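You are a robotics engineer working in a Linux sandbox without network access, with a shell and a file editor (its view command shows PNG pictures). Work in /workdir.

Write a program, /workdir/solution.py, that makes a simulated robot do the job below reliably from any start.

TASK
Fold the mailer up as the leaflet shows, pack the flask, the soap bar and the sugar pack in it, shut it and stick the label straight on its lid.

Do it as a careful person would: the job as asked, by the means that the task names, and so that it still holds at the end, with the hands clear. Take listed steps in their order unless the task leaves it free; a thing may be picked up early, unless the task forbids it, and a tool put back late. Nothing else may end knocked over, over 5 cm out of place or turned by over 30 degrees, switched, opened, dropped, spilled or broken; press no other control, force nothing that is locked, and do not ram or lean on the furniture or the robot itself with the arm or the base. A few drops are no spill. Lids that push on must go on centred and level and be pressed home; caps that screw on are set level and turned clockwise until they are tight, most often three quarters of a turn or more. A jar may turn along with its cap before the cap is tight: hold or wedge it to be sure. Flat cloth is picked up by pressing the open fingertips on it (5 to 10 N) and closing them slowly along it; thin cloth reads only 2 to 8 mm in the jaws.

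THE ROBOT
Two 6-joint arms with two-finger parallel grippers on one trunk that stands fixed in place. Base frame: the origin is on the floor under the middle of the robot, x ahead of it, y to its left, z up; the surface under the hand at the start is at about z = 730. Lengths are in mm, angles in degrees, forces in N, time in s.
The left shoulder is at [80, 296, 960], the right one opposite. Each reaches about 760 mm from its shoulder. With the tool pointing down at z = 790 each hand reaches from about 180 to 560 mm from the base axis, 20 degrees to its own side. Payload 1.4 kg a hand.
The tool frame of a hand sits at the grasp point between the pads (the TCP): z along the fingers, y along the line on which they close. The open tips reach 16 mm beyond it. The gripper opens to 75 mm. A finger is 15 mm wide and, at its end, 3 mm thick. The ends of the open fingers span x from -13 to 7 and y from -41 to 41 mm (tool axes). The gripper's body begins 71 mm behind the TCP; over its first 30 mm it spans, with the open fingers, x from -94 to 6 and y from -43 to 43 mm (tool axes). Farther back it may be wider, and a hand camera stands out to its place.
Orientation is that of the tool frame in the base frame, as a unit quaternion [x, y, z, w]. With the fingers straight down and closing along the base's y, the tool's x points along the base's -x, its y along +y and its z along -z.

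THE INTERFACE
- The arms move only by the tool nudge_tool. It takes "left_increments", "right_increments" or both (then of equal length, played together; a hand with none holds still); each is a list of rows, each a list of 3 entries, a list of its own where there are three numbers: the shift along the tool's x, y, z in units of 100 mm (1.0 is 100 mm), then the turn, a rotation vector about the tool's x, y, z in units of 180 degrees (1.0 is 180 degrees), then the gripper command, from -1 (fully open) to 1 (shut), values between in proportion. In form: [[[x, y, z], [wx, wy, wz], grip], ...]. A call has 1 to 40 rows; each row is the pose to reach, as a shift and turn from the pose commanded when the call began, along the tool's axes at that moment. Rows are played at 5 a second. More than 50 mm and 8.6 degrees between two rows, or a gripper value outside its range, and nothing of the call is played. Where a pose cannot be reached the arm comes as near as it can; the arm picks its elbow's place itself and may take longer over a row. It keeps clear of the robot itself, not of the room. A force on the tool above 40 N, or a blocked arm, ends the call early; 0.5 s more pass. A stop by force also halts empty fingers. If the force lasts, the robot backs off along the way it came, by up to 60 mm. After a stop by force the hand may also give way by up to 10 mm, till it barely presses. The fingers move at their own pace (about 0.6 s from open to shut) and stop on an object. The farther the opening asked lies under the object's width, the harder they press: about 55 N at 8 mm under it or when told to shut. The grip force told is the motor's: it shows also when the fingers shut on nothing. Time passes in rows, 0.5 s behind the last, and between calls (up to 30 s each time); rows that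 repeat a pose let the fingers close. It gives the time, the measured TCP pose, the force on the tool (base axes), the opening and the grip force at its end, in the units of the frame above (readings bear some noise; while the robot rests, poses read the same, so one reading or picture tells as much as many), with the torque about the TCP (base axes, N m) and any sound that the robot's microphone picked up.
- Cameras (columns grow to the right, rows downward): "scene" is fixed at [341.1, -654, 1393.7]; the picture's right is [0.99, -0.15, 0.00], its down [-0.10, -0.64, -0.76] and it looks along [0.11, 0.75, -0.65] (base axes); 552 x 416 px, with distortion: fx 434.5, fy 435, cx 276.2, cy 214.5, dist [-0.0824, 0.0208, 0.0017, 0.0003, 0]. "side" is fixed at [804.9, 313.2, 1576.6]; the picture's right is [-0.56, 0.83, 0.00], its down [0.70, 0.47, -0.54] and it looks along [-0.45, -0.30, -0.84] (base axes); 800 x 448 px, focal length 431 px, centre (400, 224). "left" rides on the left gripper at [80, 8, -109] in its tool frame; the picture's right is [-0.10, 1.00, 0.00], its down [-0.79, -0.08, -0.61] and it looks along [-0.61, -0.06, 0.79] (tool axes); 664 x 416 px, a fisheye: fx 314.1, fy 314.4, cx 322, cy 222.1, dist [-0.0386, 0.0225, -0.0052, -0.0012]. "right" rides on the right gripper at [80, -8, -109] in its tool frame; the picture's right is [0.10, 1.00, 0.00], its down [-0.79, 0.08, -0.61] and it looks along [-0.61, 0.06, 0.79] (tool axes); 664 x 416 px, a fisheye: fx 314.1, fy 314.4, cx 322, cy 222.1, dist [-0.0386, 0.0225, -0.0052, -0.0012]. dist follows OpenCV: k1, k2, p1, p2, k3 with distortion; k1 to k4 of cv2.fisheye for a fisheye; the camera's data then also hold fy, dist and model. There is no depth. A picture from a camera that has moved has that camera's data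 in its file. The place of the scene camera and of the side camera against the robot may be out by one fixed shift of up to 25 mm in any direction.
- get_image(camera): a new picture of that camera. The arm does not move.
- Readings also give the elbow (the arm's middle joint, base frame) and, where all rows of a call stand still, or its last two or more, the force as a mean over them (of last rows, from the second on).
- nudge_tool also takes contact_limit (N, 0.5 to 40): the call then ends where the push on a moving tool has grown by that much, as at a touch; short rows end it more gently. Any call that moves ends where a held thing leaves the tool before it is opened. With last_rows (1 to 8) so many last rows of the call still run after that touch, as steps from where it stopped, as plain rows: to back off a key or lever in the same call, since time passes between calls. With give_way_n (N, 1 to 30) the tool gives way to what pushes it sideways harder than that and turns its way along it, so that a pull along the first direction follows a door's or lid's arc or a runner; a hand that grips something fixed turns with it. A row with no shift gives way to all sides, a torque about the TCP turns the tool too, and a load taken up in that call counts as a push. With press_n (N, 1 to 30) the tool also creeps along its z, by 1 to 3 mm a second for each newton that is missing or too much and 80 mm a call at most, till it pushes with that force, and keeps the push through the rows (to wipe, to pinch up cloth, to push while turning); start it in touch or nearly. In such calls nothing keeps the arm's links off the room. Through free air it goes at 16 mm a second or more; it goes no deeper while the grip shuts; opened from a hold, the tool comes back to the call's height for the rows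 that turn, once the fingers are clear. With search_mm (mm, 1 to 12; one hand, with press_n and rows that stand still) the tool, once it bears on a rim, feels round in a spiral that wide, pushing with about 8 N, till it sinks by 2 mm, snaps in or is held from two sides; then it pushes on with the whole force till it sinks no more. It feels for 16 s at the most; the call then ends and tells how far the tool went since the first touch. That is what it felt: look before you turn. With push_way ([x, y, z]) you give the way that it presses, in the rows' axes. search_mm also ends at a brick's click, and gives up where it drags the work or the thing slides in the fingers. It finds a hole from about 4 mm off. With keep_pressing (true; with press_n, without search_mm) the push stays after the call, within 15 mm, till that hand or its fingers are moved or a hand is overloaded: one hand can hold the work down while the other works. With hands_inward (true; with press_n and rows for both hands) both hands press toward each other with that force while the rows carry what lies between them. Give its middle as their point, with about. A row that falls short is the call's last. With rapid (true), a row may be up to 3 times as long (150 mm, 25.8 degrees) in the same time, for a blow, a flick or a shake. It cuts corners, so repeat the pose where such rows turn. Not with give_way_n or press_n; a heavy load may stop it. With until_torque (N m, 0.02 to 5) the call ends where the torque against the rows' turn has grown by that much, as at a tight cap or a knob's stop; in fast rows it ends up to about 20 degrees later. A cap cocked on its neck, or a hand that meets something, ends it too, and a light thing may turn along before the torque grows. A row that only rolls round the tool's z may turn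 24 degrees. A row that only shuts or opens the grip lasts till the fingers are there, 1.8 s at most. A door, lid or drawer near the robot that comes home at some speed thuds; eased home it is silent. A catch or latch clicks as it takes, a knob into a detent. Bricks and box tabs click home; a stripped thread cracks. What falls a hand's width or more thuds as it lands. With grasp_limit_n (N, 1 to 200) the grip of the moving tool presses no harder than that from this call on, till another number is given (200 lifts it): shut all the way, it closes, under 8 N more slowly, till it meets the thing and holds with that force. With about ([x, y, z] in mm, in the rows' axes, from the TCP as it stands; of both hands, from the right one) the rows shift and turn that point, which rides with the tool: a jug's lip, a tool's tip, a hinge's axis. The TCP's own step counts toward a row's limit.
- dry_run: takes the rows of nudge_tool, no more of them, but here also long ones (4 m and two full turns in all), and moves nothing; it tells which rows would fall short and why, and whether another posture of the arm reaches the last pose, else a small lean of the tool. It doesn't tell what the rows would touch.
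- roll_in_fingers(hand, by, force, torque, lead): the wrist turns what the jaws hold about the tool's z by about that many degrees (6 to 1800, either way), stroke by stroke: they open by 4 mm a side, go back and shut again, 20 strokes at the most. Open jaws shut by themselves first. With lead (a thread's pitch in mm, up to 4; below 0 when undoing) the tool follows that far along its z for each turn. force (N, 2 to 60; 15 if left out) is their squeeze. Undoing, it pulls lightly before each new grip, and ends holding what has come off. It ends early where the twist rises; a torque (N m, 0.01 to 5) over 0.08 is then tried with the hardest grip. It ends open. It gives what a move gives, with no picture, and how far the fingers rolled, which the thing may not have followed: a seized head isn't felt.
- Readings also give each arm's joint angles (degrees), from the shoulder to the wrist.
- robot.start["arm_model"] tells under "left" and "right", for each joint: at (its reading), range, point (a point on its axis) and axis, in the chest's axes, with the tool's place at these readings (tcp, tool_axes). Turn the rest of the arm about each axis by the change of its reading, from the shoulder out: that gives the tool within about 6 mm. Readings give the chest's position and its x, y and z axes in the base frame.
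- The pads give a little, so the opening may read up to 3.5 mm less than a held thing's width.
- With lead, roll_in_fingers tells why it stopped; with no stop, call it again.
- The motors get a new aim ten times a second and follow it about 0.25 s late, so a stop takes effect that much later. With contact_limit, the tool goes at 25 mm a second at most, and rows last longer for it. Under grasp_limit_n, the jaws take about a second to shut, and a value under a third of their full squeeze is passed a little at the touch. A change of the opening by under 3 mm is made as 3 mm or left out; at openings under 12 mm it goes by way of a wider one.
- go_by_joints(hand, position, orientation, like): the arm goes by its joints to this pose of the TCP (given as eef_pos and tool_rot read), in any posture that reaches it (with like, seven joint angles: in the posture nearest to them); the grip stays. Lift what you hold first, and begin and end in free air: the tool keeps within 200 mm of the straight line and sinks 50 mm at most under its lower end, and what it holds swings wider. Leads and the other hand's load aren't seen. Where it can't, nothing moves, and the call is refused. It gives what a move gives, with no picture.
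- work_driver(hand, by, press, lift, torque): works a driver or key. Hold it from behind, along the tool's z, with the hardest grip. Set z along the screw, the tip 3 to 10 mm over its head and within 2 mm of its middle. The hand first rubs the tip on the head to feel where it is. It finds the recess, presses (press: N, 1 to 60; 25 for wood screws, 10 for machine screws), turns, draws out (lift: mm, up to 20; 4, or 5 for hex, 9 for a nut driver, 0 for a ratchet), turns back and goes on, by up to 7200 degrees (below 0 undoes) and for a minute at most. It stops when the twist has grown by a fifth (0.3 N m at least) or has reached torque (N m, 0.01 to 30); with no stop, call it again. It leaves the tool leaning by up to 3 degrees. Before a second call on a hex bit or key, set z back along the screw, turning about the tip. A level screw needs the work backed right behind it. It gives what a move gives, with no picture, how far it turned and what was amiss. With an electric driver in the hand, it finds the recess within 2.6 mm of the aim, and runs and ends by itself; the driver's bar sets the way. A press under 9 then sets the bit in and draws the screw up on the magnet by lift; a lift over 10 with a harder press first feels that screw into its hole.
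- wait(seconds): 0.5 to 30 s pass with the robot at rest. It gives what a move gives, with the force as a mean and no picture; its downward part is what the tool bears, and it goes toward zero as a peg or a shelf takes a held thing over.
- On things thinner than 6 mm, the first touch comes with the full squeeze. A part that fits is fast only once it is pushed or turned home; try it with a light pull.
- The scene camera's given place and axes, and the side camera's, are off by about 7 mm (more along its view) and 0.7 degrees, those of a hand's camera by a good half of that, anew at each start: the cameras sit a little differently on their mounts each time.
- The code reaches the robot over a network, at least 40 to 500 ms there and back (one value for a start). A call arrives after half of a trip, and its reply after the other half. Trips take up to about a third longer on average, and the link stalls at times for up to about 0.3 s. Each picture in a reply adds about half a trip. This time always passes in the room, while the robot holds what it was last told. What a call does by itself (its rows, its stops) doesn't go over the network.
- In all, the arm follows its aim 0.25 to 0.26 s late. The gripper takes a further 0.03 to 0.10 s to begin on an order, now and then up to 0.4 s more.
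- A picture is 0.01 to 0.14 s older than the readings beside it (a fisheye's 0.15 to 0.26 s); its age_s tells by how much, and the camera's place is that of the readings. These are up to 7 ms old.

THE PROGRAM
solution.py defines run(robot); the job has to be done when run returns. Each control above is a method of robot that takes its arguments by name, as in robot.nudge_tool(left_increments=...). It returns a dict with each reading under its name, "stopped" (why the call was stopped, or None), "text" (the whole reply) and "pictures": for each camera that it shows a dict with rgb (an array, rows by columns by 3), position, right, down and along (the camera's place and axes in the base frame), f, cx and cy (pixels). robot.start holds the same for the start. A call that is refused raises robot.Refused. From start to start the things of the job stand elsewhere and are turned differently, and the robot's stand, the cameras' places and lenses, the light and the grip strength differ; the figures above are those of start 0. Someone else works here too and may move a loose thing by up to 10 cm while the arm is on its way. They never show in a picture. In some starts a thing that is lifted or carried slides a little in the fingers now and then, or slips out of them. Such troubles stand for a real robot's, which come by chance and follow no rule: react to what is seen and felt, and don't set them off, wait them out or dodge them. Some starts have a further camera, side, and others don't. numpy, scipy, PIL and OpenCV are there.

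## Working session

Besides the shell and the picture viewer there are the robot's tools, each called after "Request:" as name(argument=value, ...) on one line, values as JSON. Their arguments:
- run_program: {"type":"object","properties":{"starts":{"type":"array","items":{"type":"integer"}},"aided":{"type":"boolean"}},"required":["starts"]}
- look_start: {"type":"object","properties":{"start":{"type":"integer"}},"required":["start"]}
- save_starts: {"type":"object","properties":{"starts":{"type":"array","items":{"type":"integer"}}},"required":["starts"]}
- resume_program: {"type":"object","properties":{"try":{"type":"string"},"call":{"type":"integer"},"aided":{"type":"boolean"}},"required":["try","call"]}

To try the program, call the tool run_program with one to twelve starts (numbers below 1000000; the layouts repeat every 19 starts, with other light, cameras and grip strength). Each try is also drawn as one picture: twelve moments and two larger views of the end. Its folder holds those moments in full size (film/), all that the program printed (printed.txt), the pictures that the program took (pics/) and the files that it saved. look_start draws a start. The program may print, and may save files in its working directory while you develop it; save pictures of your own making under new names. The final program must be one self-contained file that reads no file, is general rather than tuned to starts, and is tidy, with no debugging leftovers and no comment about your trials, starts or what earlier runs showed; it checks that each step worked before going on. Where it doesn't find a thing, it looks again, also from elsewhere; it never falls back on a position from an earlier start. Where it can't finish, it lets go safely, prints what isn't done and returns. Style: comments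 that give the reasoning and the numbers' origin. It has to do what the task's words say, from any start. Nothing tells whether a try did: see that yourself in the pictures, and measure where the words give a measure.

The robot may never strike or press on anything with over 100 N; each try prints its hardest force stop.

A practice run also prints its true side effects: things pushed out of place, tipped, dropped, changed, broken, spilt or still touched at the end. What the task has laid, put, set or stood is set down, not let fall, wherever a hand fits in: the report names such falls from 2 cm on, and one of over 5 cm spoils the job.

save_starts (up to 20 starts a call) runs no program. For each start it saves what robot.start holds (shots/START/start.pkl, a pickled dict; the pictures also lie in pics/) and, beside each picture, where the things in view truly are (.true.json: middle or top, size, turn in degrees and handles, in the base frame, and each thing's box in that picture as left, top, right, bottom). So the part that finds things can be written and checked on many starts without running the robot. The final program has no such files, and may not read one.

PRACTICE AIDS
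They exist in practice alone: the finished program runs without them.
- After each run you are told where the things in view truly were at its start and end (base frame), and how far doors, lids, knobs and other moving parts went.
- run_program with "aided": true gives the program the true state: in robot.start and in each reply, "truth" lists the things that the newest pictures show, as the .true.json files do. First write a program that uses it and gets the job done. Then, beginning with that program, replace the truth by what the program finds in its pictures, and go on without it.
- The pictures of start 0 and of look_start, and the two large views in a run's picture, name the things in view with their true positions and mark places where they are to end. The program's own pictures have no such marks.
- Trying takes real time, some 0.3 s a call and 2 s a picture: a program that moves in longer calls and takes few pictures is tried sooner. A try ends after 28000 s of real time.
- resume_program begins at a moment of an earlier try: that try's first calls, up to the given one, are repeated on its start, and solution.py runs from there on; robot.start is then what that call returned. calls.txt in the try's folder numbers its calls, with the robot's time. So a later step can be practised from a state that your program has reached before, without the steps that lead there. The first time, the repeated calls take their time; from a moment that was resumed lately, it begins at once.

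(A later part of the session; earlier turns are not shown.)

```bash
cd /workdir; cat src/cam.py src/track.py src/shape.py src/dev.py tools/build.py tools/mock.py tools/pics.py tools/lib.py; ls runs | tail -5
```

```text
class Picture:
    """One camera picture with its lens; T is the camera's pose (x right, y down, z along)."""

    def __init__(self, data, T=None):
        self.rgb = np.ascontiguousarray(data['rgb'])
        self.f = np.array([data['f'], data.get('fy', data['f'])], float)
        self.c = np.array([data['cx'], data['cy']], float)
        self.model = data.get('model', 'pinhole')
        self.dist = np.array(data.get('dist', np.zeros(5)), float)
        axes = np.array([data['right'], data['down'], data['along']], float).T
        self.given = pose(data['position'], Rotation.from_matrix(axes).as_matrix())
        self.T = self.given if T is None else T
        self.size = np.array(self.rgb.shape[1::-1])

    def pixels(self, pts):
        """Pixels of points given in the camera's frame, and which of them fall in the picture."""
        x, y, z = np.moveaxis(pts, -1, 0)
        k = self.dist
        if self.model == 'fisheye':
            r = np.hypot(x, y) + 1e-9
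            t = np.arctan2(r, z)
            ok = t < 1.08
            t2 = np.minimum(t, 1.5) ** 2
            s = t * (1 + t2 * (k[0] + t2 * (k[1] + t2 * (k[2] + t2 * k[3])))) / r
            uv = np.stack([x * s, y * s], -1)
        else:
            ok = z > 10
            x, y = x / np.maximum(z, 10), y / np.maximum(z, 10)
            r2 = np.minimum(x * x + y * y, 1.5)
            s = 1 + r2 * (k[0] + r2 * (k[1] + r2 * k[4]))
            uv = np.stack([x * s + 2 * k[2] * x * y + k[3] * (r2 + 2 * x * x),
                           y * s + k[2] * (r2 + 2 * y * y) + 2 * k[3] * x * y], -1)
        uv = uv * self.f + self.c
        return uv, ok & np.all((uv >= 0) & (uv <= self.size - 1), -1)

    def project(self, pts, T=None):
        return self.pixels(apply(inv(self.T if T is None else T), pts))

    def rays(self, uv):
        """Unit rays, in the camera's frame, through these pixels."""
        d = (np.asarray(uv, float) - self.c) / self.f
        k = self.dist
        if self.model == 'fisheye':
            r = np.linalg.norm(d, axis=-1) + 1e-9
            t = r.copy()
            for _ in range(6):
                t2 = t * t
                t = r / (1 + t2 * (k[0] + t2 * (k[1] + t2 * (k[2] + t2 * k[3]))))
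            return np.concatenate([d * (np.sin(t) / r)[..., None], np.cos(t)[..., None]], -1)
        p = np.concatenate([d, np.ones(d.shape[:-1] + (1,))], -1)
        for _ in range(6):
            p[..., :2] -= ((self.pixels(p * 100)[0] - self.c) / self.f - d)
        return p / np.linalg.norm(p, axis=-1, keepdims=True)

    def on_plane(self, uv, z):
        """Where the rays through these pixels meet the level plane at height z."""
        d = self.rays(uv) @ self.T[:3, :3].T
        return self.T[:3, 3] + d * ((z - self.T[2, 3]) / np.minimum(d[..., 2:], -1e-3))

    def sample(self, pts, image=None):
        """The picture's colours at a grid of base-frame points, and which of them it shows."""
        uv, ok = self.project(pts)
        uv = uv.astype(np.float32)
        return cv2.remap(self.rgb if image is None else image, uv[..., 0], uv[..., 1], cv2.INTER_LINEAR), ok


# ---------------------------------------------------------------- following the mailer in pictures

def profiles(image, uv, normals, offsets):
    """Image values along a line through each pixel."""
    grid = (uv[:, None] + normals[:, None] * offsets[None, :, None]).astype(np.float32)
    return cv2.remap(image, grid[..., 0], grid[..., 1], cv2.INTER_LINEAR, borderMode=cv2.BORDER_REPLICATE)


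CARD_COLOUR = np.array([190, 161, 117], np.float32)      # lit card, after white balance


def balance(picture, pts):
    """White-balance a picture on the card, which is expected at most of these points."""
    uv, ok = picture.project(pts)
    colours = cv2.blur(picture.rgb, (3, 3))[uv[ok, 1].astype(int), uv[ok, 0].astype(int)] + 1.0
    warmth = np.log(colours[:, 0] / colours[:, 2])
    # Whatever the cast, card is this warm; table and hands are 0.4 colder than the card.
    colours = colours[(warmth > 0.2) & (warmth < 0.75) & (colours[:, 1] > 50)]
    gains = np.ones(3)
    if len(colours) > 20:
        colours = colours[colours[:, 1] >= np.median(colours[:, 1])]
        gains = CARD_COLOUR / np.median(colours, 0)
    picture.colour = picture.rgb * gains.astype(np.float32)


class Tracker:
    """A Kalman filter over the arms' errors, the fixed cameras' errors and the mailer's state."""

    def __init__(self, arms):
        self.arms = arms
        spreads = {'left': ARM_SPREAD, 'right': ARM_SPREAD,
                   'scene': [14, 14, 16, 0.7, 0.7, 0.7], 'side': [14, 14, 16, 0.7, 0.7, 0.7],
                   'mailer': [30, 30, 0.01, 0.01, 0.01, 6] + [0.01] * len(CREASES)}
        ends = np.cumsum([len(s) for s in spreads.values()])
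        self.block = {name: np.arange(end - len(s), end) for (name, s), end in zip(spreads.items(), ends)}
        self.x = np.zeros(ends[-1])
        self.P = np.diag(np.concatenate(list(spreads.values())) ** 2)

    @staticmethod
    def unpack(y):
        M = pose([y[0], y[1], TABLE + y[2]], rot('z', y[5]) @ from_rotvec(np.radians([y[3], y[4], 0])))
        return M, dict(zip(CREASES, y[6:]))

    @property
    def M(self):
        return self.unpack(self.x[self.block['mailer']])[0]

    @property
    def angles(self):
        return self.unpack(self.x[self.block['mailer']])[1]

    def expect(self, index, value, spread):
        """Forget what was known of one number of the state."""
        self.P[index, :] = self.P[:, index] = 0
        self.P[index, index] = spread ** 2
        self.x[index] = value

    def camera(self, name, picture):
        """The camera's expected pose, and how it changes with the state."""
        block = self.block[name]
        H = np.zeros((6, len(self.x)))
        if name in HANDS:
            def place(errors):
                return self.arms[name].camera(picture.q, picture.way, errors)
        else:
            def place(errors):
                return picture.given @ twist(errors)
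        C = place(self.x[block])
        for i, step in zip(block, np.eye(len(block)) * 0.01):
            H[:, i] = untwist(inv(C) @ place(self.x[block] + step)) / 0.01
        return C, H

    def edge_points(self, y, C, chosen, height):
        """Border points in the camera's frame; y holds the camera's correction and the mailer's state."""
        poses = np.array(list(panel_poses(*self.unpack(y[6:])).values()))
        T = (inv(C @ twist(y[:6])) @ poses)[EDGE_PANEL[chosen]]
        return np.einsum('nij,nj->ni', T[:, :3], np.c_[EDGE_AT[chosen], height, np.ones(len(chosen))])

    def outline(self, y, C, picture):
        """The border points that should stand against something other than card."""
        poses = panel_poses(*self.unpack(y[6:]))
        T = np.array(list(poses.values()))[EDGE_PANEL]
        camera = C @ twist(y[:6])
        eye = camera[:3, 3]
        above = np.einsum('ni,ni->n', eye - T[:, :3, 3], T[:, :3, 2]) > CARD / 2
        height = np.where(above, CARD, 0)
        pts = np.einsum('nij,nj->ni', T[:, :3], np.c_[EDGE_AT, height, np.ones(len(T))])
        out = np.einsum('nij,nj->ni', T[:, :3, :2], EDGE_OUT)
        uv, ok = picture.project(pts, camera)
        along = unit(picture.project(pts + np.cross(out, T[:, :3, 2]), camera)[0] - uv)
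        normal = np.c_[along[:, 1], -along[:, 0]]
        normal *= np.sign(np.einsum('ni,ni->n', picture.project(pts + out, camera)[0] - uv, normal))[:, None]
        reach = np.linalg.norm(pts - eye, axis=1)
        ok &= first_hit(poses, eye, pts - out * 0.5)[0] > reach - 6
        ok &= first_hit(poses, eye, eye + picture.rays(uv + 2.5 * normal) @ camera[:3, :3].T)[1] < 0
        chosen = np.flatnonzero(ok)
        return chosen, height[chosen], uv[chosen], normal[chosen]

    @staticmethod
    def find_edges(picture, uv, normal, reach):
        """Offsets (px) along the normals to the nearest strong step from card to something else."""
        limit = np.ceil(reach.max()) + 3
        s = np.arange(-limit, limit + 0.1, 0.5)
        colour = profiles(picture.colour, uv, normal, s)
        red, green, blue = np.moveaxis(colour, -1, 0)
        warmth = (red - blue) / (red + blue + 20)
        drop = -2 * gaussian_filter1d(red - 1.1 * blue, 1.5, axis=1, order=1)
        good = (np.roll(warmth, 5, 1) > 0.16) & (np.roll(warmth, -4, 1) < 0.14) & (np.abs(s) <= reach[:, None])
        good &= (np.roll(green, -6, 1) > 62) | (reach[:, None] < 4)
        score = np.where(good, drop, 0) * np.exp(-0.5 * (s / reach[:, None]) ** 2)
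        k = np.clip(score.argmax(1), 1, len(s) - 2)
        i = np.arange(len(k))
        a, b, c = drop[i, k - 1], drop[i, k], drop[i, k + 1]
        return s[k] + 0.5 * np.clip(0.5 * (a - c) / np.minimum(a - 2 * b + c, -1e-6), -1, 1), score[i, k] > 3

    def observe(self, name, picture):
        """Fit the model to one picture and take the result into the state. Returns the points that fit."""
        C, H = self.camera(name, picture)
        picture.T = C
        T = np.array(list(panel_poses(self.M, self.angles).values()))[EDGE_PANEL]
        balance(picture, np.einsum('nij,nj->ni', T[:, :3, :2], EDGE_AT - 20 * EDGE_OUT) + T[:, :3, 3])
        mailer = self.block['mailer']
        H = np.vstack([H, np.eye(len(self.x))[mailer]])
        y0 = np.r_[np.zeros(6), self.x[mailer]]
        prior = H @ self.P @ H.T
        if name in HANDS:
            prior[:6, :6] += np.diag([0.4] * 3 + [0.1] * 3) ** 2      # what the arm model leaves over
        firmness = np.linalg.inv(prior)
        y, spread = y0.copy(), prior
        for shrink in (1, 0.6, 0.35, 0.2, 0.1, 0.05, 0.02, 0, 0):
            chosen, height, uv, normal = self.outline(y, C, picture)
            if len(chosen) < 10:
                return 0
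            J = np.array([np.einsum('ni,ni->n', picture.pixels(self.edge_points(y + d, C, chosen, height))[0] - uv, normal)
                          for d in np.eye(len(y)) * 0.01]).T / 0.01
            doubt = np.sqrt(np.einsum('ni,ij,nj->n', J, prior, J))
            reach = np.clip(2 * shrink * np.minimum(doubt, 22), 2, 44)
            offset, found = self.find_edges(picture, uv, normal, reach)
            step = np.zeros(len(y))
            for _ in range(6):
                # Neighbouring points share their errors, so each counts as if it were 1 px uncertain.
                weight = found / (1 + ((offset - J @ step) / (reach / 4)) ** 2) / (reach / 2) ** 2
                spread = np.linalg.inv(J.T @ (J * weight[:, None]) + firmness)
                step = spread @ (J.T @ (weight * offset) - firmness @ (y - y0))
            y = y + step
        fitting = int(np.sum(found & (np.abs(offset - J @ step) < 1)))
        picture.T = C @ twist(y[:6])
        picture.fit = (fitting, len(chosen), (y - y0) @ firmness @ (y - y0), y[:6])
        if fitting < 0.3 * len(chosen):
            return 0
        gain = self.P @ H.T @ firmness
        self.x += gain @ (y - y0)
        self.P -= gain @ (prior - spread) @ gain.T
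        self.P = (self.P + self.P.T) / 2
        for hand in HANDS:
            self.arms[hand].errors = self.x[self.block[hand]]
        return fitting


# ---------------------------------------------------------------- the room that an arm takes

def lattice(corners, step):
    """Points all over the skin of the solid whose eight corners are given, as a 2 x 2 x 2 array."""
    corners = np.reshape(corners, (2, 2, 2, 3)).astype(float)
    counts = [int(np.linalg.norm(np.diff(corners, axis=k), axis=-1).max() / step) + 2 for k in range(3)]
    u, v, w = [np.c_[1 - t, t] for t in (np.linspace(0, 1, n) for n in counts)]
    points = np.einsum('ai,bj,ck,ijkd->abcd', u, v, w, corners)
    skin = np.ones(counts, bool)
    skin[1:-1, 1:-1, 1:-1] = False
    return points[skin]


def slab(a, b, step):
    """The solid between two rectangles, each given as z, x from, x to, y from, y to."""
    return lattice([[x, y, z] for z, x0, x1, y0, y1 in (a, b) for x in (x0, x1) for y in (y0, y1)], step)


# Tool axes, mm; one finger with its pad at y = 0. Taken from the hands' pictures of each other.
FINGER = np.vstack([slab((16, -6, 6, 0, 2.5), (-2, -20, 6, 0, 5.5), 3),
                    slab((-2, -20, 6, 0, 5.5), (-36, -55, 7, 0, 19), 5),
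                    slab((-36, -55, 7, 0, 19), (-55, -90, 7, 0, 27), 7)])
PALM = slab((-60, -94, 6, -40, 40), (-85, -94, 6, -43, 43), 9)


def rod(a, b, radius):
    n = int(np.linalg.norm(np.subtract(a, b)) / max(radius / 2, 4)) + 2
    return np.linspace([*a, radius], [*b, radius], n)


def balls(arm, q, opening, T=None):
    """The arm as balls (x, y, z, radius); T moves it so that the tool lies there."""
    tool, p, axes = arm.chain(q)
    eye = arm.lens[:3, 3]
    fingers = [(FINGER + [0, opening / 2, 0]) * [1, side, 1] for side in (-1, 1)]
    hand = np.vstack([np.pad(np.vstack([*fingers, PALM]), ((0, 0), (0, 1))),
                      rod([-44, 0, -100], [-44, 0, -170], 30), rod([-20, 0, -125], eye + [0, 0, -14], 6),
                      rod(eye + [5, 0, -7], eye + [8, 0, -11], 16)])
    hand[:, :3] = apply(tool, hand[:, :3])
    wrist = apply(tool, [-44, 0, -166])
    along = unit(p[3] - p[2])
    knuckle = p[2] + 55 * along + 50 * np.cross(along, axes[2])       # the forearm is cranked upwards
    links = np.vstack([hand, rod(wrist, p[4] + unit(p[4] - wrist) * 8, 42), rod(p[4], p[3], 34), rod(p[3], knuckle, 38),
                       rod(knuckle, p[2], 42), rod(p[2], p[1], 45)])
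    if T is not None:
        links[:, :3] = apply(T @ inv(tool), links[:, :3])
    return links


def distance(a, b):
    """The least gap between two sets of balls."""
    return (cdist(a[:, :3], b[:, :3]) - a[:, 3:] - b[:, 3]).min()

import pickle, json, time, base64, zlib, traceback
np.set_printoptions(precision=2, suppress=True, linewidth=200)
class Dev:
    """development wrapper: logs all calls"""
    def __init__(s, robot):
        s.r = robot; s.start = robot.start; s.Refused = robot.Refused; s.n = N0; s.txt = open('log.txt', 'w'); s.bot = None; s.strict = True
        s.log = [('start', {}, robot.start, {})]; s.truth = {}; s.note(robot.start)
    def note(s, r):
        s.fresh = []
        for t in r.get('truth') or []:
            s.truth[t['name']] = t; s.fresh.append(t['name'])
    def say(s, *a):
        print(f'[{s.n}]', *a, file=s.txt); s.txt.flush()
    def angles(s):
        m = s.truth.get('mailer', {})
        return f"M{m.get('centre')} {m.get('yaw')} t{m.get('tilt')} " + ' '.join(f"{''.join(w[0] for w in n.split()[1:])}={s.truth[n]['now']:.1f}" for n in sorted(s.fresh) if abs(s.truth[n].get('now', 0)) > 0.25)
    def __getattr__(s, name):
        f = getattr(s.r, name)
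        def call(**kw):
            r = f(**kw); s.n += 1; s.note(r)
            ex = {}
            if s.bot: ex = {h: dict(told=a.told.copy(), goal=a.goal.copy(), q=a.q.copy(), way=a.way.copy()) for h, a in s.bot.arms.items()}; ex['x'] = s.bot.tracker.x.copy()
            s.log.append((name, kw, r, ex))
            odd = [l for l in r['text'].split('\n') if not l.startswith(('time', 'left_', 'right_', 'chest', 'taken')) and 'joints allow' not in l]
            if odd or r['stopped']: s.say('ODD', r['stopped'], odd)
            if s.strict and name != 'dry_run' and 'out of reach' in r['text']: raise RuntimeError('guard')
            return r
        return call
    def state(s):
        b = s.bot
        def plain(o):
            if type(o).__module__ == Bot.__module__ and not isinstance(o, (Dev, Picture)):
                return ('OBJ', type(o).__name__, {k: plain(v) for k, v in o.__dict__.items() if k not in ('robot', 'reply', 'bot') and not (isinstance(o, Tracker) and k == 'arms')})
            if isinstance(o, dict): return {k: plain(v) for k, v in o.items()}
            if isinstance(o, (Picture, Dev)): return None
            return o
        return pickle.dumps((s.n, plain(b)))
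    def mark(s, name):
        open(f'mark_{name}.pkl', 'wb').write(s.state()); s.say('MARK', name)
    def restore(s):
        def build(o):
            if isinstance(o, tuple) and len(o) == 3 and isinstance(o[0], str) and o[0] == 'OBJ':
                x = object.__new__(globals()[o[1]]); x.__dict__.update({k: build(v) for k, v in o[2].items()}); return x
            if isinstance(o, dict): return {k: build(v) for k, v in o.items()}
            return o
        b = build(pickle.loads(zlib.decompress(base64.b64decode(STATE)))[1]); b.tracker.arms = b.arms; b.robot = s; s.bot = b; b.reply = s.start
        return b
    def save(s):
        pickle.dump(s.log, open('log.pkl', 'wb'))

def run(robot):
    d = Dev(robot)
    try:
        experiment(d)
    except Exception:
        t = [l[:150] for l in traceback.format_exc().split("\n") if l.strip(" ~^")]; d.say("\n".join(t[3:5] + t[-3:]))
    finally:
        d.save()
        if d.bot: d.mark('end')
import sys,glob,pickle,base64,zlib
parts=open('/workdir/src/ORDER').read().split()
s=''.join(open(f'/workdir/src/{n}.py').read() for n in parts)
s+='\nN0 = 0\nSTATE = None\n'
if len(sys.argv)>2:
    f=glob.glob(f'/workdir/runs/{int(sys.argv[2]):03d}_*/mark_{sys.argv[3]}.pkl')[0]; raw=open(f,'rb').read()
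    n=pickle.loads(raw)[0]; print('resume',f.split('/')[-2],'call',n)
    s+=f'N0 = {n}\nSTATE = {base64.b64encode(zlib.compress(raw))!r}\n'
s+=open('/workdir/src/dev.py').read()+open('/workdir/exp/common.py').read()+open(f'/workdir/exp/{sys.argv[1]}.py').read()
compile(s,'solution.py','exec'); open('/workdir/solution.py','w').write(s)
"""kinematic dry run of solution.py: prints reach failures"""
import os,sys,pickle,glob,numpy as np
os.makedirs('/tmp/mock',exist_ok=True); os.chdir('/tmp/mock')
g={'__name__':'sol'}; exec(compile(open('/workdir/solution.py').read(),'solution.py','exec'),g)
st=pickle.load(open(f'/workdir/shots/{sys.argv[1] if len(sys.argv)>1 else 12}/start.pkl','rb'))
st['truth']=[t for f in glob.glob(f'/workdir/shots/{sys.argv[1] if len(sys.argv)>1 else 12}/pics/*.true.json') for t in __import__('json').load(open(f))['things']]
class R:
    start=st; Refused=Exception
    def reply(s):
        r={k:v for k,v in st.items() if k not in('pictures','arm_model')}; r['text']=''
        for h,a in s.d.bot.arms.items():
            r[h+'_joint angles']=np.insert(a.goal,2,0); r[h+'_grip_width']=a.opening
        return r
    def nudge_tool(s,**k):
        for h in('left','right'):
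            rows=k.get(h+'_increments')
            if rows:
                v=np.array([[0]*6]+[np.r_[np.array(r[0])*100,np.array(r[1])*180] for r in rows])
                m=np.max([g['gap'](g['twist'](a),g['twist'](b)) for a,b in zip(v,v[1:])],0)
                if m[0]>50 or m[1]>8.6: print('ROW TOO LONG',m)
        return s.reply()
    def wait(s,**k): return s.reply()
    def go_by_joints(s,**k): return s.reply()
    def get_image(s,camera): return dict(text='',stopped=None,pictures={camera:st['pictures'][camera]})
g['Tracker'].observe=lambda s,n,p,*a,**k:(setattr(p,'fit',(999,999,0,np.zeros(6))),999)[1]
g['MOCK']=True
send=g['Bot'].send
def line():
    import inspect
    return [f.lineno for f in inspect.stack() if f.filename=='solution.py' and f.function not in('go','move','send')][:3]
def checked(s,commands,openings,**k):
    worst={}
    n=len(next(iter(commands.values())))
    for i in list(range(0,n,2))+[n-1]:
        B={}
        for h,a in s.arms.items():
            q=s.planned[h][min(i,len(s.planned[h])-1)] if h in commands else a.goal
            B[h]=g['balls'](a,q,openings[h][i] if h in commands else a.opening,a.true_pose(q,0))
        C={h:g['balls'](a,commands[h][i] if h in commands else a.told,openings[h][i] if h in commands else a.opening) for h,a in s.arms.items()}
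        thin=lambda x:np.vstack([x[x[:,3]==0][::4],x[x[:,3]>0]])
        v={'arms':g['distance'](thin(B['left']),thin(B['right']))-15,'guard':g['distance'](thin(C['left']),thin(C['right']))-35}
        for h in commands:
            x=C[h]; v['plat '+h]=np.min(np.maximum(x[:,0]-x[:,3]-168,x[:,2]-x[:,3]-900)[:-14]); x=B[h]
            nf=2*len(g['FINGER']); v['table '+h]=np.min(x[nf:,2]-x[nf:,3])-740
        for kk,x in v.items(): worst[kk]=min(worst.get(kk,1e9),x)
    bad={kk:round(x) for kk,x in worst.items() if x<0}
    if bad: print('call',d.n,line(),bad)
    return send(s,commands,openings,**k)
g['Bot'].send=checked
r=R(); d=g['Dev'](r); r.d=d
try: g['experiment'](d); print('mock ok, calls',d.n-g['N0'])
except Exception:
    import traceback; t=traceback.format_exc().split('\n'); print('\n'.join([l for l in t if '~' not in l and '^' not in l][-8:]))
import sys; sys.path.insert(0,'/workdir/tools')
from lib import *
"""pics.py RUN CAM [ncol] [scale] [sel] [crop]: sheet of a run's pictures"""
run=int(sys.argv[1]); cams=sys.argv[2].split(','); n=int(sys.argv[3]) if len(sys.argv)>3 else 3; sc=float(sys.argv[4]) if len(sys.argv)>4 else 0.6
L=log(run); n0=int(open(glob.glob(f'/workdir/runs/{run:03d}_*/solution.py')[0]).read().split('\nN0 = ')[-1].split('\n')[0])
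ims=[]
for i,(name,kw,r,ex) in enumerate(L):
    if name=='get_image' and kw['camera'] in cams:
        im=np.ascontiguousarray(r['pictures'][kw['camera']]['rgb'])
        if kw['camera'] in HANDS: im=np.ascontiguousarray(im[::-1,::-1])
        if len(sys.argv)>6:
            x0,y0,x1,y1=eval(sys.argv[6]); im=im[y0:y1,x0:x1]
        im=cv2.resize(im,None,fx=sc,fy=sc,interpolation=cv2.INTER_AREA if sc<1 else cv2.INTER_CUBIC)
        cv2.putText(im,f'{len(ims)}:{n0+i}',(3,14),0,0.5,(255,255,0),1); ims.append(im)
if len(sys.argv)>5 and sys.argv[5]!=':':
    s=sys.argv[5]; ims=eval(f'ims[{s}]') if ':' in s else [ims[int(k)] for k in s.split(',')]
save(sheet(ims,n)); print(len(ims))
import pickle,sys,json,glob,os
import numpy as np
np.set_printoptions(precision=2,suppress=True,linewidth=170)
def _load(*names):
    for n in names: exec(compile(open(f'/workdir/src/{n}.py').read(),f'/workdir/src/{n}.py','exec'),globals())
_load(*open('/workdir/src/ORDER').read().split())
def log(run):
    return pickle.load(open(glob.glob(f'/workdir/runs/{run:03d}_*/log.pkl')[0],'rb'))
def save(im,name='a'): cv2.imwrite(f'/workdir/v/{name}.png',np.ascontiguousarray(im[...,::-1] if im.ndim==3 else im))
def sheet(ims,n):
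    h=max(i.shape[0] for i in ims); w=max(i.shape[1] for i in ims)
    ims=[np.pad(i,((0,h-i.shape[0]),(0,w-i.shape[1]),(0,0))) for i in ims]
    ims+=[ims[0]*0]*(-len(ims)%n)
    return np.vstack([np.hstack(ims[i:i+n]) for i in range(0,len(ims),n)])
def bot_from(run,mark):
    def build(o):
        if isinstance(o,tuple) and len(o)==3 and isinstance(o[0],str) and o[0]=='OBJ':
            x=object.__new__(globals()[o[1]]); x.__dict__.update({k:build(v) for k,v in o[2].items()}); return x
        if isinstance(o,dict): return {k:build(v) for k,v in o.items()}
        return o
    b=build(pickle.load(open(glob.glob(f'/workdir/runs/{run:03d}_*/mark_{mark}.pkl')[0],'rb'))[1]); b.tracker.arms=b.arms; return b
def set_state(b,ex):
    b.tracker.x=ex['x'].copy()
    for h in HANDS:
        a=b.arms[h]; a.q=ex[h]['q']; a.way=ex[h]['way']; a.errors=ex['x'][b.tracker.block[h]]
031_start12
032_start12
033_start12
034_start12
035_start12
```

```bash
cd /workdir; ls start0/pics; ls shots/0 shots/0/pics 2>/dev/null; python3 - <<'E'
import json
d=json.load(open('shots/12/pics/000_scene.true.json')) if False else None
import glob
f=glob.glob('shots/12/**/*scene*.true.json',recursive=True); print(f)
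d=json.load(open(f[0]))
for t in (d if isinstance(d,list) else d.get('things',d)): print(t)
E
```

```text
000_left.json
000_left.png
000_right.json
000_right.png
000_scene.json
000_scene.png
000_side.json
000_side.png
shots/0:
pics
start.pkl

shots/0/pics:
000_left.json
000_left.png
000_left.true.json
000_right.json
000_right.png
000_right.true.json
000_scene.json
000_scene.png
000_scene.true.json
000_side.json
000_side.png
000_side.true.json
['shots/12/pics/000_scene.true.json']
{'name': 'mailer', 'centre': [333.0, 29.0, 731.0], 'size': [206.0, 118.0, 3.0], 'yaw': -96.0, 'tilt': 0, 'foot_top_z': [730.0, 733.0], 'box': [215, 215, 286, 271]}
{'name': 'flask', 'centre': [311.0, 352.0, 740.0], 'size': [93.0, 44.0, 20.0], 'yaw': 73.0, 'tilt': 0, 'foot_top_z': [730.0, 750.0], 'box': [260, 165, 284, 184]}
{'name': 'mailer inside', 'top': [337.0, 28.0, 733.0], 'size': [162.0, 91.0], 'yaw': -96.0}
{'name': 'soap bar', 'centre': [614.0, 364.0, 740.0], 'size': [74.0, 46.0, 20.0], 'yaw': 105.0, 'tilt': 0, 'foot_top_z': [730.0, 750.0], 'box': [361, 176, 381, 194]}
{'name': 'sugar pack', 'centre': [465.0, 290.0, 740.0], 'size': [70.0, 48.0, 20.0], 'yaw': -25.0, 'tilt': 0, 'foot_top_z': [730.0, 750.0], 'box': [305, 182, 333, 202]}
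{'name': 'label', 'centre': [519.0, -341.0, 805.0], 'size': [85.0, 46.0, 0.0], 'yaw': -88.0, 'tilt': 0, 'foot_top_z': [805.0, 806.0], 'box': [274, 325, 305, 363]}
{'name': 'mailer left inner wall', 'centre': [355.0, 231.0, 731.0], 'handles': [[357.0, 255.0, 731.0]], 'moves': 'turns', 'axis': [0.99, -0.11, 0.0], 'pivot': [351.0, 201.0, 731.0], 'now': 0.0, 'shut_open': [90.0, 0.0], 'box': [256, 190, 299, 208]}
{'name': 'mailer right front ear', 'centre': [231.0, -87.0, 731.0], 'handles': [[232.0, -108.0, 731.0]], 'moves': 'turns', 'axis': [-0.99, 0.11, 0.0], 'pivot': [231.0, -61.0, 731.0], 'now': -0.0, 'shut_open': [90.0, 0.0], 'box': [189, 254, 214, 273]}
{'name': 'mailer right outer wall', 'centre': [318.0, -106.0, 731.0], 'moves': 'turns', 'axis': [-0.99, 0.11, 0.0], 'pivot': [322.0, -74.0, 731.0], 'now': -0.0, 'shut_open': [90.0, 0.0], 'box': [203, 260, 258, 289]}
{'name': 'mailer front wall', 'centre': [243.0, 38.0, 731.0], 'moves': 'turns', 'axis': [0.11, 0.99, 0.0], 'pivot': [274.0, 35.0, 731.0], 'now': 0.0, 'shut_open': [90.0, 0.0], 'box': [193, 210, 246, 260]}
{'name': 'mailer left wall top', 'centre': [351.0, 197.0, 731.0], 'moves': 'turns', 'axis': [0.99, -0.11, 0.0], 'pivot': [351.0, 194.0, 731.0], 'now': 0.0, 'shut_open': [90.0, 0.0], 'box': [256, 202, 293, 210]}
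{'name': 'mailer right wall top', 'centre': [315.0, -140.0, 731.0], 'moves': 'turns', 'axis': [-0.99, 0.11, 0.0], 'pivot': [315.0, -137.0, 731.0], 'now': 0.0, 'shut_open': [90.0, 0.0], 'box': [204, 276, 247, 290]}
{'name': 'mailer right inner wall', 'centre': [311.0, -174.0, 731.0], 'handles': [[309.0, -198.0, 731.0]], 'moves': 'turns', 'axis': [-0.99, 0.11, 0.0], 'pivot': [314.0, -144.0, 731.0], 'now': 0.0, 'shut_open': [90.0, 0.0], 'box': [193, 278, 246, 308]}
{'name': 'mailer left outer wall', 'centre': [347.0, 163.0, 731.0], 'moves': 'turns', 'axis': [0.99, -0.11, 0.0], 'pivot': [344.0, 131.0, 731.0], 'now': -0.0, 'shut_open': [90.0, 0.0], 'box': [246, 202, 293, 223]}
{'name': 'mailer right back ear', 'centre': [408.0, -106.0, 731.0], 'handles': [[402.0, -127.0, 731.0]], 'moves': 'turns', 'axis': [-0.99, 0.11, 0.0], 'pivot': [413.0, -81.0, 731.0], 'now': 0.0, 'shut_open': [90.0, 0.0], 'box': [252, 271, 282, 290]}
{'name': 'mailer back wall', 'centre': [423.0, 19.0, 731.0], 'moves': 'turns', 'axis': [-0.11, -0.99, 0.0], 'pivot': [392.0, 22.0, 731.0], 'now': -0.0, 'shut_open': [90.0, 0.0], 'box': [259, 224, 307, 277]}
```

View /workdir/start0/pics/000_side.png

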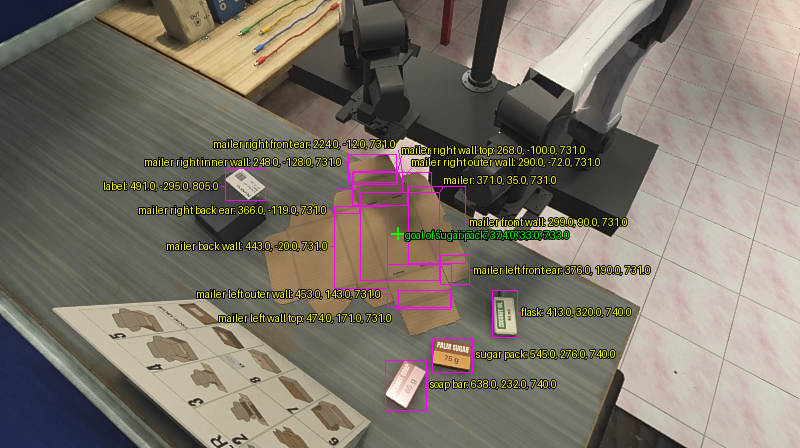

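```bash
cd /workdir; sed -i 's/for a in (10, 20, 30, 40):/for a in (10, 20, 27, 33):/; s/P(40, 75)/P(33, 75)/; s/for a in (15, 30, 40):/for a in (15, 25, 33):/' exp/p14.py; python3 tools/build.py p14 34 prised; python3 tools/mock.py; tail -12 runs/035_start12/log.txt | cut -c1-220; tail -3 runs/034_start12/log.txt | cut -c1-600
```

```text
resume 034_start12 call 63
mock ok, calls 50
[79] 170 [-77.2 -25.1   6.8] [-8.7  2.7  8.4] [-0.44  2.25 -0.63 -1.63  1.08 -0.48] M[356.0, 23.0, 731.0] -97.0 t0 fw=18.0
[81] 180 [-77.  -24.2   6.7] [-8.9  3.3 15. ] [-0.24  3.81  0.24 -3.27  1.59  0.18] M[356.0, 23.0, 731.0] -97.0 t0 fw=18.0
[85] free [-69.5 -80.5  92.4] [-0.2  0.5 -4.1] [ 0.59 -1.3  -0.72  0.89  0.69  0.61] M[356.0, 23.0, 731.0] -97.0 t0 fw=18.0
[86] later [-69.5 -80.5  92.4] [-0.2  0.5 -4.1] [ 0.59 -1.3  -0.72  0.89  0.69  0.61] M[356.0, 23.0, 731.0] -97.0 t0 fw=18.0
[86] MARK stand
[88] ('back', 70) [-70.1 -73.3  56.4] [ 6.3 -1.4 -2.3] [ 0.34 -0.99  0.79 -1.12  0.67  0.72] M[356.0, 23.0, 731.0] -97.0 t0 fw=18.0
[89] free [-70.4 -18.4  91.3] [-0.5 -0.8 -3.5] [-0.39 -1.52 -0.75  0.49 -0.73 -0.6 ] M[356.0, 23.0, 731.0] -97.0 t0 fw=18.0
[91] ('back', 50) [-70.  -86.6  47.2] [ 5.2 -0.3 -2.5] [ 0.58 -1.43  1.27 -1.35  0.84  0.77] M[356.0, 23.0, 731.0] -97.0 t0 fw=18.0
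[92] free [-69.3 -19.   92.1] [-0.7 -0.2 -4.1] [-0.59 -1.32 -0.85  0.59 -1.12 -0.9 ] M[356.0, 23.0, 731.0] -97.0 t0 fw=18.0
[94] ('back', 25) [ -69.2 -103.9   26.1] [2.5 1.5 2.8] [-0.04  0.78  0.9  -0.75  0.6  -0.04] M[356.0, 23.0, 731.0] -97.0 t0 fw=18.0
[95] free [-70.  -19.9  90.5] [-1.2 -0.4 -4.2] [-0.49 -1.52 -0.95  0.59 -1.02 -0.9 ] M[356.0, 23.0, 731.0] -97.0 t0 fw=18.0
[95] MARK end
[93] ('back', 25) [ -72.9 -103.4   24.6] [1.5 1.2 3.2] [ 0.76  0.58  0.7  -0.85  0.9   0.96] M[352.0, 21.0, 731.0] -95.0 t0 fw=18.5
[94] free [-68.6 -20.   91.2] [-1.  -0.3 -4. ] [-0.79 -1.32 -1.05  0.79 -1.22 -1.  ] M[352.0, 21.0, 731.0] -95.0 t0 fw=18.5
[94] MARK end
```

Request:
resume_program(try="034_start12", call=63, aided=true)

```text
start 12: the program ran to its end; ended at 284 s after 50 calls; force stops 1, the hardest at 40 N; side effects: po box is still touched; picture: runs/036_start12/film.png
truly, at the start (base frame, mm): mailer middle [333.0, 29.0, 731.0], turned -96.0 degrees; flask middle [311.0, 352.0, 740.0], turned 73.0 degrees; mailer inside top [337.0, 28.0, 733.0], turned -96.0 degrees; soap bar middle [614.0, 364.0, 740.0], turned 105.0 degrees; sugar pack middle [465.0, 290.0, 740.0], turned -25.0 degrees; label middle [519.0, -341.0, 805.0], turned -88.0 degrees; mailer left inner wall middle [355.0, 231.0, 731.0], turned to 0.0 degrees (shut 90.0, open 0.0); mailer right front ear middle [231.0, -87.0, 731.0], turned to -0.0 degrees (shut 90.0, open 0.0); mailer right outer wall middle [318.0, -106.0, 731.0], turned to -0.0 degrees (shut 90.0, open 0.0); mailer front wall middle [243.0, 38.0, 731.0], turned to 0.0 degrees (shut 90.0, open 0.0); mailer left wall top middle [351.0, 197.0, 731.0], turned to 0.0 degrees (shut 90.0, open 0.0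); mailer right wall top middle [315.0, -140.0, 731.0], turned to 0.0 degrees (shut 90.0, open 0.0); mailer right inner wall middle [311.0, -174.0, 731.0], turned to 0.0 degrees (shut 90.0, open 0.0); mailer left outer wall middle [347.0, 163.0, 731.0], turned to -0.0 degrees (shut 90.0, open 0.0); mailer right back ear middle [408.0, -106.0, 731.0], turned to 0.0 degrees (shut 90.0, open 0.0); mailer back wall middle [423.0, 19.0, 731.0], turned to -0.0 degrees (shut 90.0, open 0.0)
truly, at the end (base frame, mm): mailer middle [374.0, 17.0, 731.0], turned -98.0 degrees; flask middle [311.0, 352.0, 740.0], turned 73.0 degrees; mailer inside top [378.0, 16.0, 733.0], turned -98.0 degrees; soap bar middle [614.0, 364.0, 740.0], turned 105.0 degrees; sugar pack middle [465.0, 290.0, 740.0], turned -25.0 degrees; label middle [519.0, -341.0, 805.0], turned -88.0 degrees; mailer right outer wall middle [356.0, -117.0, 732.0], turned to 0.0 degrees (shut 90.0, open 0.0); mailer right back ear middle [445.0, -120.0, 732.0], turned to 0.0 degrees (shut 90.0, open 0.0); mailer right wall top middle [351.0, -151.0, 732.0], turned to -0.0 degrees (shut 90.0, open 0.0); mailer back wall middle [464.0, 5.0, 731.0], turned to -0.0 degrees (shut 90.0, open 0.0); mailer right front ear middle [269.0, -96.0, 738.0], turned to 0.0 degrees (shut 90.0, open 0.0); mailer front wall middle [285.0, 29.0, 739.0], turned to 13.4 degrees (shut 90.0, open 0.0); mailer right inner wall middle [346.0, -185.0, 732.0], turned to 0.0 degrees (shut 90.0, open 0.0); mailer left front ear middle [303.0, 154.0, 738.0], turned to 0.0 degrees (shut 90.0, open 0.0); mailer right lid wing middle [537.0, -122.0, 732.0], turned to 0.0 degrees (shut 90.0, open 0.0); mailer left outer wall middle [392.0, 151.0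, 732.0], turned to 0.0 degrees (shut 90.0, open 0.0)
truly, parts that move: mailer left inner wall turns from 90 (shut) to 0 (open) degrees: 0 at the start, 0 to 0 on the way, -0 at the end; mailer right front ear turns from 90 (shut) to 0 (open) degrees: -0 at the start, -0 to -0 on the way, 0 at the end; mailer right outer wall turns from 90 (shut) to 0 (open) degrees: -0 at the start, -0 to 0.3 on the way, 0 at the end; mailer front wall turns from 90 (shut) to 0 (open) degrees: 0 at the start, 0 to 43.3 on the way, 13.4 at the end; mailer left wall top turns from 90 (shut) to 0 (open) degrees: 0 at the start, 0 to 0 on the way, -0 at the end; mailer right wall top turns from 90 (shut) to 0 (open) degrees: 0 at the start, 0 to 0 on the way, -0 at the end; mailer right inner wall turns from 90 (shut) to 0 (open) degrees: 0 at the start, 0 to 0 on the way, 0 at the end; mailer left outer wall turns from 90 (shut) to 0 (open) degrees: -0 at the start, -0 to 0.2 on the way, 0 at the end
```

```bash
cd /workdir; cat runs/036_start12/log.txt | cut -c1-220
```

```text
[66] down 74.9 0.1 [-48.9 -55.3   1.5] [ -49.  -130.2    1.7] M[351.0, 20.0, 731.0] -95.0 t0 fw=13.6
[67] shut 67.8 11.2 [-48.  -54.9   1.6] [ -48.2 -122.7    1.5] M[351.0, 20.0, 732.0] -95.0 t0 fw=13.8
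[68] 10 61.1 8.0 [-46.9 -59.3   1.9] [ -47.3 -119.3   13.5] M[352.0, 19.0, 732.0] -95.0 t0 fw=25.2
[69] ODD stopped in row 4 (left hand): the force on the tool passed its limit at 40 N (the readings are from after the stop); the commanded pose is now the measured one ['stops so far: 1, the hardest at 40 N', 'stopped i
[69] 20 57.9 6.3 [-46.4 -62.2   4.3] [ -46.8 -118.    19.9] M[353.0, 19.0, 731.0] -95.0 t0 fw=29.9 row=0.3
[70] ODD None ['stops so far: 1, the hardest at 40 N']
[70] 27 36.8 0.1 [-44.5 -60.3   6.9] [-45.2 -95.2  18.5] M[365.0, 17.0, 732.0] -95.0 t0 fw=14.4
[71] ODD None ['stops so far: 1, the hardest at 40 N']
[71] 33 0.0 3.5 [-43.7 -60.4   6. ] [-43.7 -60.4   6. ] M[363.0, 17.0, 732.0] -95.0 t0 fw=12.6
[72] ODD None ['stops so far: 1, the hardest at 40 N']
[73] ODD None ['stops so far: 1, the hardest at 40 N']
[73] open 74.9 0.0 [-59.5 -95.5  12.4] [ -57.6 -170.2   16.5] M[355.0, 20.0, 732.0] -97.0 t0 bw=-0.4 fw=13.1
[74] ODD None ['stops so far: 1, the hardest at 40 N']
[74] 62 61.8 0.1 [-61.9 -95.4  11.5] [ -60.2 -157.1   14.9] M[354.0, 21.0, 732.0] -97.0 t0 bw=-0.4 fw=12.7
[75] ODD None ['stops so far: 1, the hardest at 40 N']
[75] 54 54.1 0.1 [-62.1 -96.5  10.9] [ -60.7 -150.5   13.7] M[351.0, 21.0, 732.0] -96.0 t0 bw=-0.4 fw=12.4
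[76] ODD None ['stops so far: 1, the hardest at 40 N']
[76] 46 46.1 0.1 [-59.8 -94.4  12.8] [ -58.6 -140.4   14.7] M[350.0, 22.0, 732.0] -96.0 t0 bw=-0.5 fw=13.4
[77] ODD None ['stops so far: 1, the hardest at 40 N']
[77] 38 37.8 0.0 [-59.7 -91.4  12.9] [ -58.9 -129.2   14.2] M[350.0, 22.0, 732.0] -96.0 t0 bw=-0.5 fw=13.4
[78] ODD None ['stops so far: 1, the hardest at 40 N']
[78] 28 27.8 0.1 [-58.3 -91.6  12.8] [ -57.5 -119.4   13.7] M[352.0, 21.0, 732.0] -96.0 t0 bw=-0.4 fw=13.5
[79] ODD None ['stops so far: 1, the hardest at 40 N']
[79] 18 18.2 0.0 [-56.7 -89.5  13.6] [ -56.2 -107.7   14.1] M[363.0, 18.0, 732.0] -97.0 t0 bw=-0.4 fw=13.6
[80] ODD None ['stops so far: 1, the hardest at 40 N']
[80] 3 3.8 0.9 [-58.4 -93.   13.2] [-58.3 -96.8  13.3] M[373.0, 17.0, 732.0] -98.0 t0 bw=-0.6 fw=10.5
[81] ODD None ['stops so far: 1, the hardest at 40 N']
[81] MARK pinched
[82] ODD None ['stops so far: 1, the hardest at 40 N']
[82] 15 0.0 33.1 [-51.8 -62.1  36.6] [-51.8 -62.1  36.6] M[374.0, 17.0, 732.0] -98.0 t0 bw=-0.3 fw=13.4
[82] [-4.8  4.   1.5] [0.01, -0.1, 0.05] [-3.28 10.35 -5.71 -2.08 -6.17 -5.83]
[83] ODD None ['stops so far: 1, the hardest at 40 N']
[83] 25 0.0 32.4 [-50.5 -55.8  31.7] [-50.5 -55.8  31.7] M[374.0, 17.0, 732.0] -98.0 t0 bw=-0.3 fw=13.4
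[83] [-6.5  4.4  2.2] [0.0, -0.12, 0.04] [-2.7  11.   -7.8   0.24 -5.49 -6.1 ]
[84] ODD None ['stops so far: 1, the hardest at 40 N']
[84] 33 0.0 33.2 [-50.7 -52.3  29.6] [-50.7 -52.3  29.6] M[374.0, 17.0, 732.0] -98.0 t0 bw=-0.3 fw=13.4
[84] [-6.9  5.   1.7] [0.0, -0.12, 0.0] [ -2.34  12.7  -10.93   2.48  -5.12  -6.22]
[85] ODD None ['stops so far: 1, the hardest at 40 N']
[86] ODD None ['stops so far: 1, the hardest at 40 N']
[87] ODD None ['stops so far: 1, the hardest at 40 N']
[87] free 49.9 0.0 [-52.  -45.7 139.2] [-51.3 -95.4 135. ] M[374.0, 17.0, 732.0] -98.0 t0 bw=-0.3 fw=13.4
[87] MARK up
[88] ODD None ['stops so far: 1, the hardest at 40 N']
[89] ODD None ['stops so far: 1, the hardest at 40 N']
[90] ODD None ['stops so far: 1, the hardest at 40 N']
[91] ODD None ['stops so far: 1, the hardest at 40 N']
[92] ODD None ['stops so far: 1, the hardest at 40 N']
[92] 90 [-74.6 -79.5  96.7] [-6.7  1.9 -1.3] [-4.83 13.66 -4.05 -5.24 -8.11 -4.89] M[374.0, 17.0, 731.0] -98.0 t0 fw=13.4
[93] ODD None ['stops so far: 1, the hardest at 40 N']
[94] 130 [-73.6 -46.3  89.4] [-6.3  2.1 -0.3] [-4.25 13.53 -4.92 -4.13 -7.77 -4.32] M[374.0, 17.0, 731.0] -98.0 t0 fw=13.4
[95] ODD None ['stops so far: 1, the hardest at 40 N']
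[95] 145 [-81.4 -45.7  72.8] [-5.2  2.   0.9] [-3.62 13.94 -5.64 -5.02 -6.46 -3.83] M[374.0, 17.0, 731.0] -98.0 t0 fw=13.4
[96] ODD None ['stops so far: 1, the hardest at 40 N']
[96] 160 [-84.  -43.8  58.8] [-6.1  2.3  1.4] [-3.35 14.13 -6.43 -4.66 -6.   -3.71] M[374.0, 17.0, 731.0] -98.0 t0 fw=13.4
[97] ODD None ['stops so far: 1, the hardest at 40 N']
[97] 170 [-87.1 -43.   48.6] [-5.6  0.9  2. ] [-3.12 14.1  -6.35 -4.6  -5.9  -3.74] M[374.0, 17.0, 731.0] -98.0 t0 fw=13.4
[98] ODD None ['stops so far: 1, the hardest at 40 N']
[99] 180 [-85.4 -39.1  40.3] [-1.4  0.   2.9] [-2.98 14.21 -5.81 -3.78 -5.59 -3.48] M[374.0, 17.0, 731.0] -98.0 t0 fw=13.4
[100] ODD None ['stops so far: 1, the hardest at 40 N']
[101] ODD None ['stops so far: 1, the hardest at 40 N']
[102] ODD None ['stops so far: 1, the hardest at 40 N']
[103] free [ -64.1 -103.5  142.5] [-0.6  2.4 -2.8] [-6.21 11.3  -1.12 -6.41 -7.38 -5.29] M[374.0, 17.0, 731.0] -98.0 t0 fw=13.4
[104] ODD None ['stops so far: 1, the hardest at 40 N']
[104] later [ -64.1 -103.5  142.5] [-0.6  2.4 -2.8] [-6.21 11.3  -1.12 -6.41 -7.38 -5.29] M[374.0, 17.0, 731.0] -98.0 t0 fw=13.4
[104] MARK stand
[105] ODD None ['stops so far: 1, the hardest at 40 N']
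[106] ODD None ['stops so far: 1, the hardest at 40 N']
[106] ('back', 70) [-69.9 -89.4 103.2] [ 6.8 -1.6 -0.5] [-5.26 11.41 -0.21 -8.72 -6.93 -4.28] M[374.0, 17.0, 731.0] -98.0 t0 fw=13.4
[107] ODD None ['stops so far: 1, the hardest at 40 N']
[107] free [-68.  -38.9 141.8] [-2.  -0.4 -4.1] [-5.59 10.28 -2.75 -4.51 -7.93 -5.5 ] M[374.0, 17.0, 731.0] -98.0 t0 fw=13.4
[108] ODD None ['stops so far: 1, the hardest at 40 N']
[109] ODD None ['stops so far: 1, the hardest at 40 N']
[109] ('back', 50) [ -70.  -103.8   93.1] [ 6.  -1.6 -0.2] [-5.62 11.87 -0.33 -9.05 -7.26 -4.73] M[374.0, 17.0, 731.0] -98.0 t0 fw=13.4
[110] ODD None ['stops so far: 1, the hardest at 40 N']
[110] free [-68.5 -37.2 143.8] [-2.2  0.6 -4.2] [-5.49 10.28 -2.25 -4.91 -8.52 -5.6 ] M[374.0, 17.0, 731.0] -98.0 t0 fw=13.4
[111] ODD None ['stops so far: 1, the hardest at 40 N']
[112] ODD None ['stops so far: 1, the hardest at 40 N']
[112] ('back', 25) [ -75.9 -117.6   67.6] [2.  1.4 4.1] [-4.84 14.28 -1.5  -8.75 -7.   -4.44] M[374.0, 17.0, 731.0] -98.0 t0 fw=13.4
[113] ODD None ['stops so far: 1, the hardest at 40 N']
[113] free [-66.9 -37.6 142.5] [-0.7 -1.2 -3.9] [-5.49  9.98 -2.25 -4.71 -8.02 -5.5 ] M[374.0, 17.0, 731.0] -98.0 t0 fw=13.4
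[113] MARK end
```

```bash
cd /workdir; python3 - <<'E'
import sys; sys.path.insert(0,'tools')
from lib import *
exec(open('exp/common.py').read())
L=log(36)
for n,k,r,e in L:
    if r.get('stopped'): print(r['text'][:1500]); print(e['left']['told'], r['left_joint angles'])
b=bot_from(34,'prised'); M=b.tracker.M; print(M[:3,3])
for h,xd in (('left',-1),('left',1),('right',1),('right',-1)):
  A=b.arms[h]
  for X in (-60,0,60):
    out=[]
    for pit in (-30,-15,0,15,30):
        R=rot('y',pit)@axes([0,0,-1],[xd,0,0]); s=-np.sign(R[1,1]); q=A.at.copy(); best=None
        q=A.solve(pose(apply(M,[X,-90,60]),ori(0)),q)[0]
        for a in range(0,91,5):
            q,m=A.solve(hand_at(M,[X,-52,3],rot('x',-a)@R,[0,-s*34,16]),q)
            if m>2: break
            best=a
        out.append(best)
    print(h,xd,X,out)
E
```

```text
time: 163.6
left_eef_pos: [274.9, 82.5, 760.5]
left_tool_rot: [0.736, 0.66, -0.082, -0.129]
left_force: [0.5, -0.9, 3.7]
left_moment: [-0.15, -0.34, -0.08]
left_grip_width: 57.9
left_grip_force: 6.3
left_joint angles: [46.8, 43.8, 0.0, 99.9, 51.4, 81.0, -50.6]
left_elbow: [198.9, 151.9, 1151.2]
right_eef_pos: [291.1, -384.7, 946.5]
right_tool_rot: [-0.015, 0.999, -0.024, -0.025]
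right_force: [-0.2, 0.8, -0.1]
right_moment: [-0.02, 0.04, 0.02]
right_grip_width: 74.9
right_grip_force: 0.1
right_joint angles: [-14.9, 5.7, 0.0, 106.8, 69.5, 93.4, -16.7]
right_elbow: [104.9, -312.0, 1222.8]
left joints allow a turn about the tool's z of: [60.0, -180.0]
chest position: [-0.1, -0.1, 959.9]
chest axes: [[1.0, 0.0, 0.0001], [0.0, 1.0, 0.0], [-0.0001, 0.0, 1.0]]
stops so far: 1, the hardest at 40 N
stopped in row 4 (left hand): the force on the tool passed its limit at 40 N (the readings are from after the stop); the commanded pose is now the measured one
[ 43.98  53.45  94.06  49.19  75.79 -56.11] [46.8, 43.8, 0.0, 99.9, 51.4, 81.0, -50.6]
[367.95  23.89 730.  ]
left -1 -60 [50, 45, 35, 30, 20]
left -1 0 [50, 40, 35, 25, 10]
left -1 60 [50, 40, 25, 10, None]
left 1 -60 [55, 50, None, None, None]
left 1 0 [None, None, None, None, None]
left 1 60 [None, None, None, None, None]
right 1 -60 [None, None, 20, 40, 55]
right 1 0 [None, 15, 30, 45, 60]
right 1 60 [10, 25, 40, 50, 60]
right -1 -60 [None, None, None, None, None]
right -1 0 [None, None, None, None, None]
right -1 60 [None, None, None, None, None]
```

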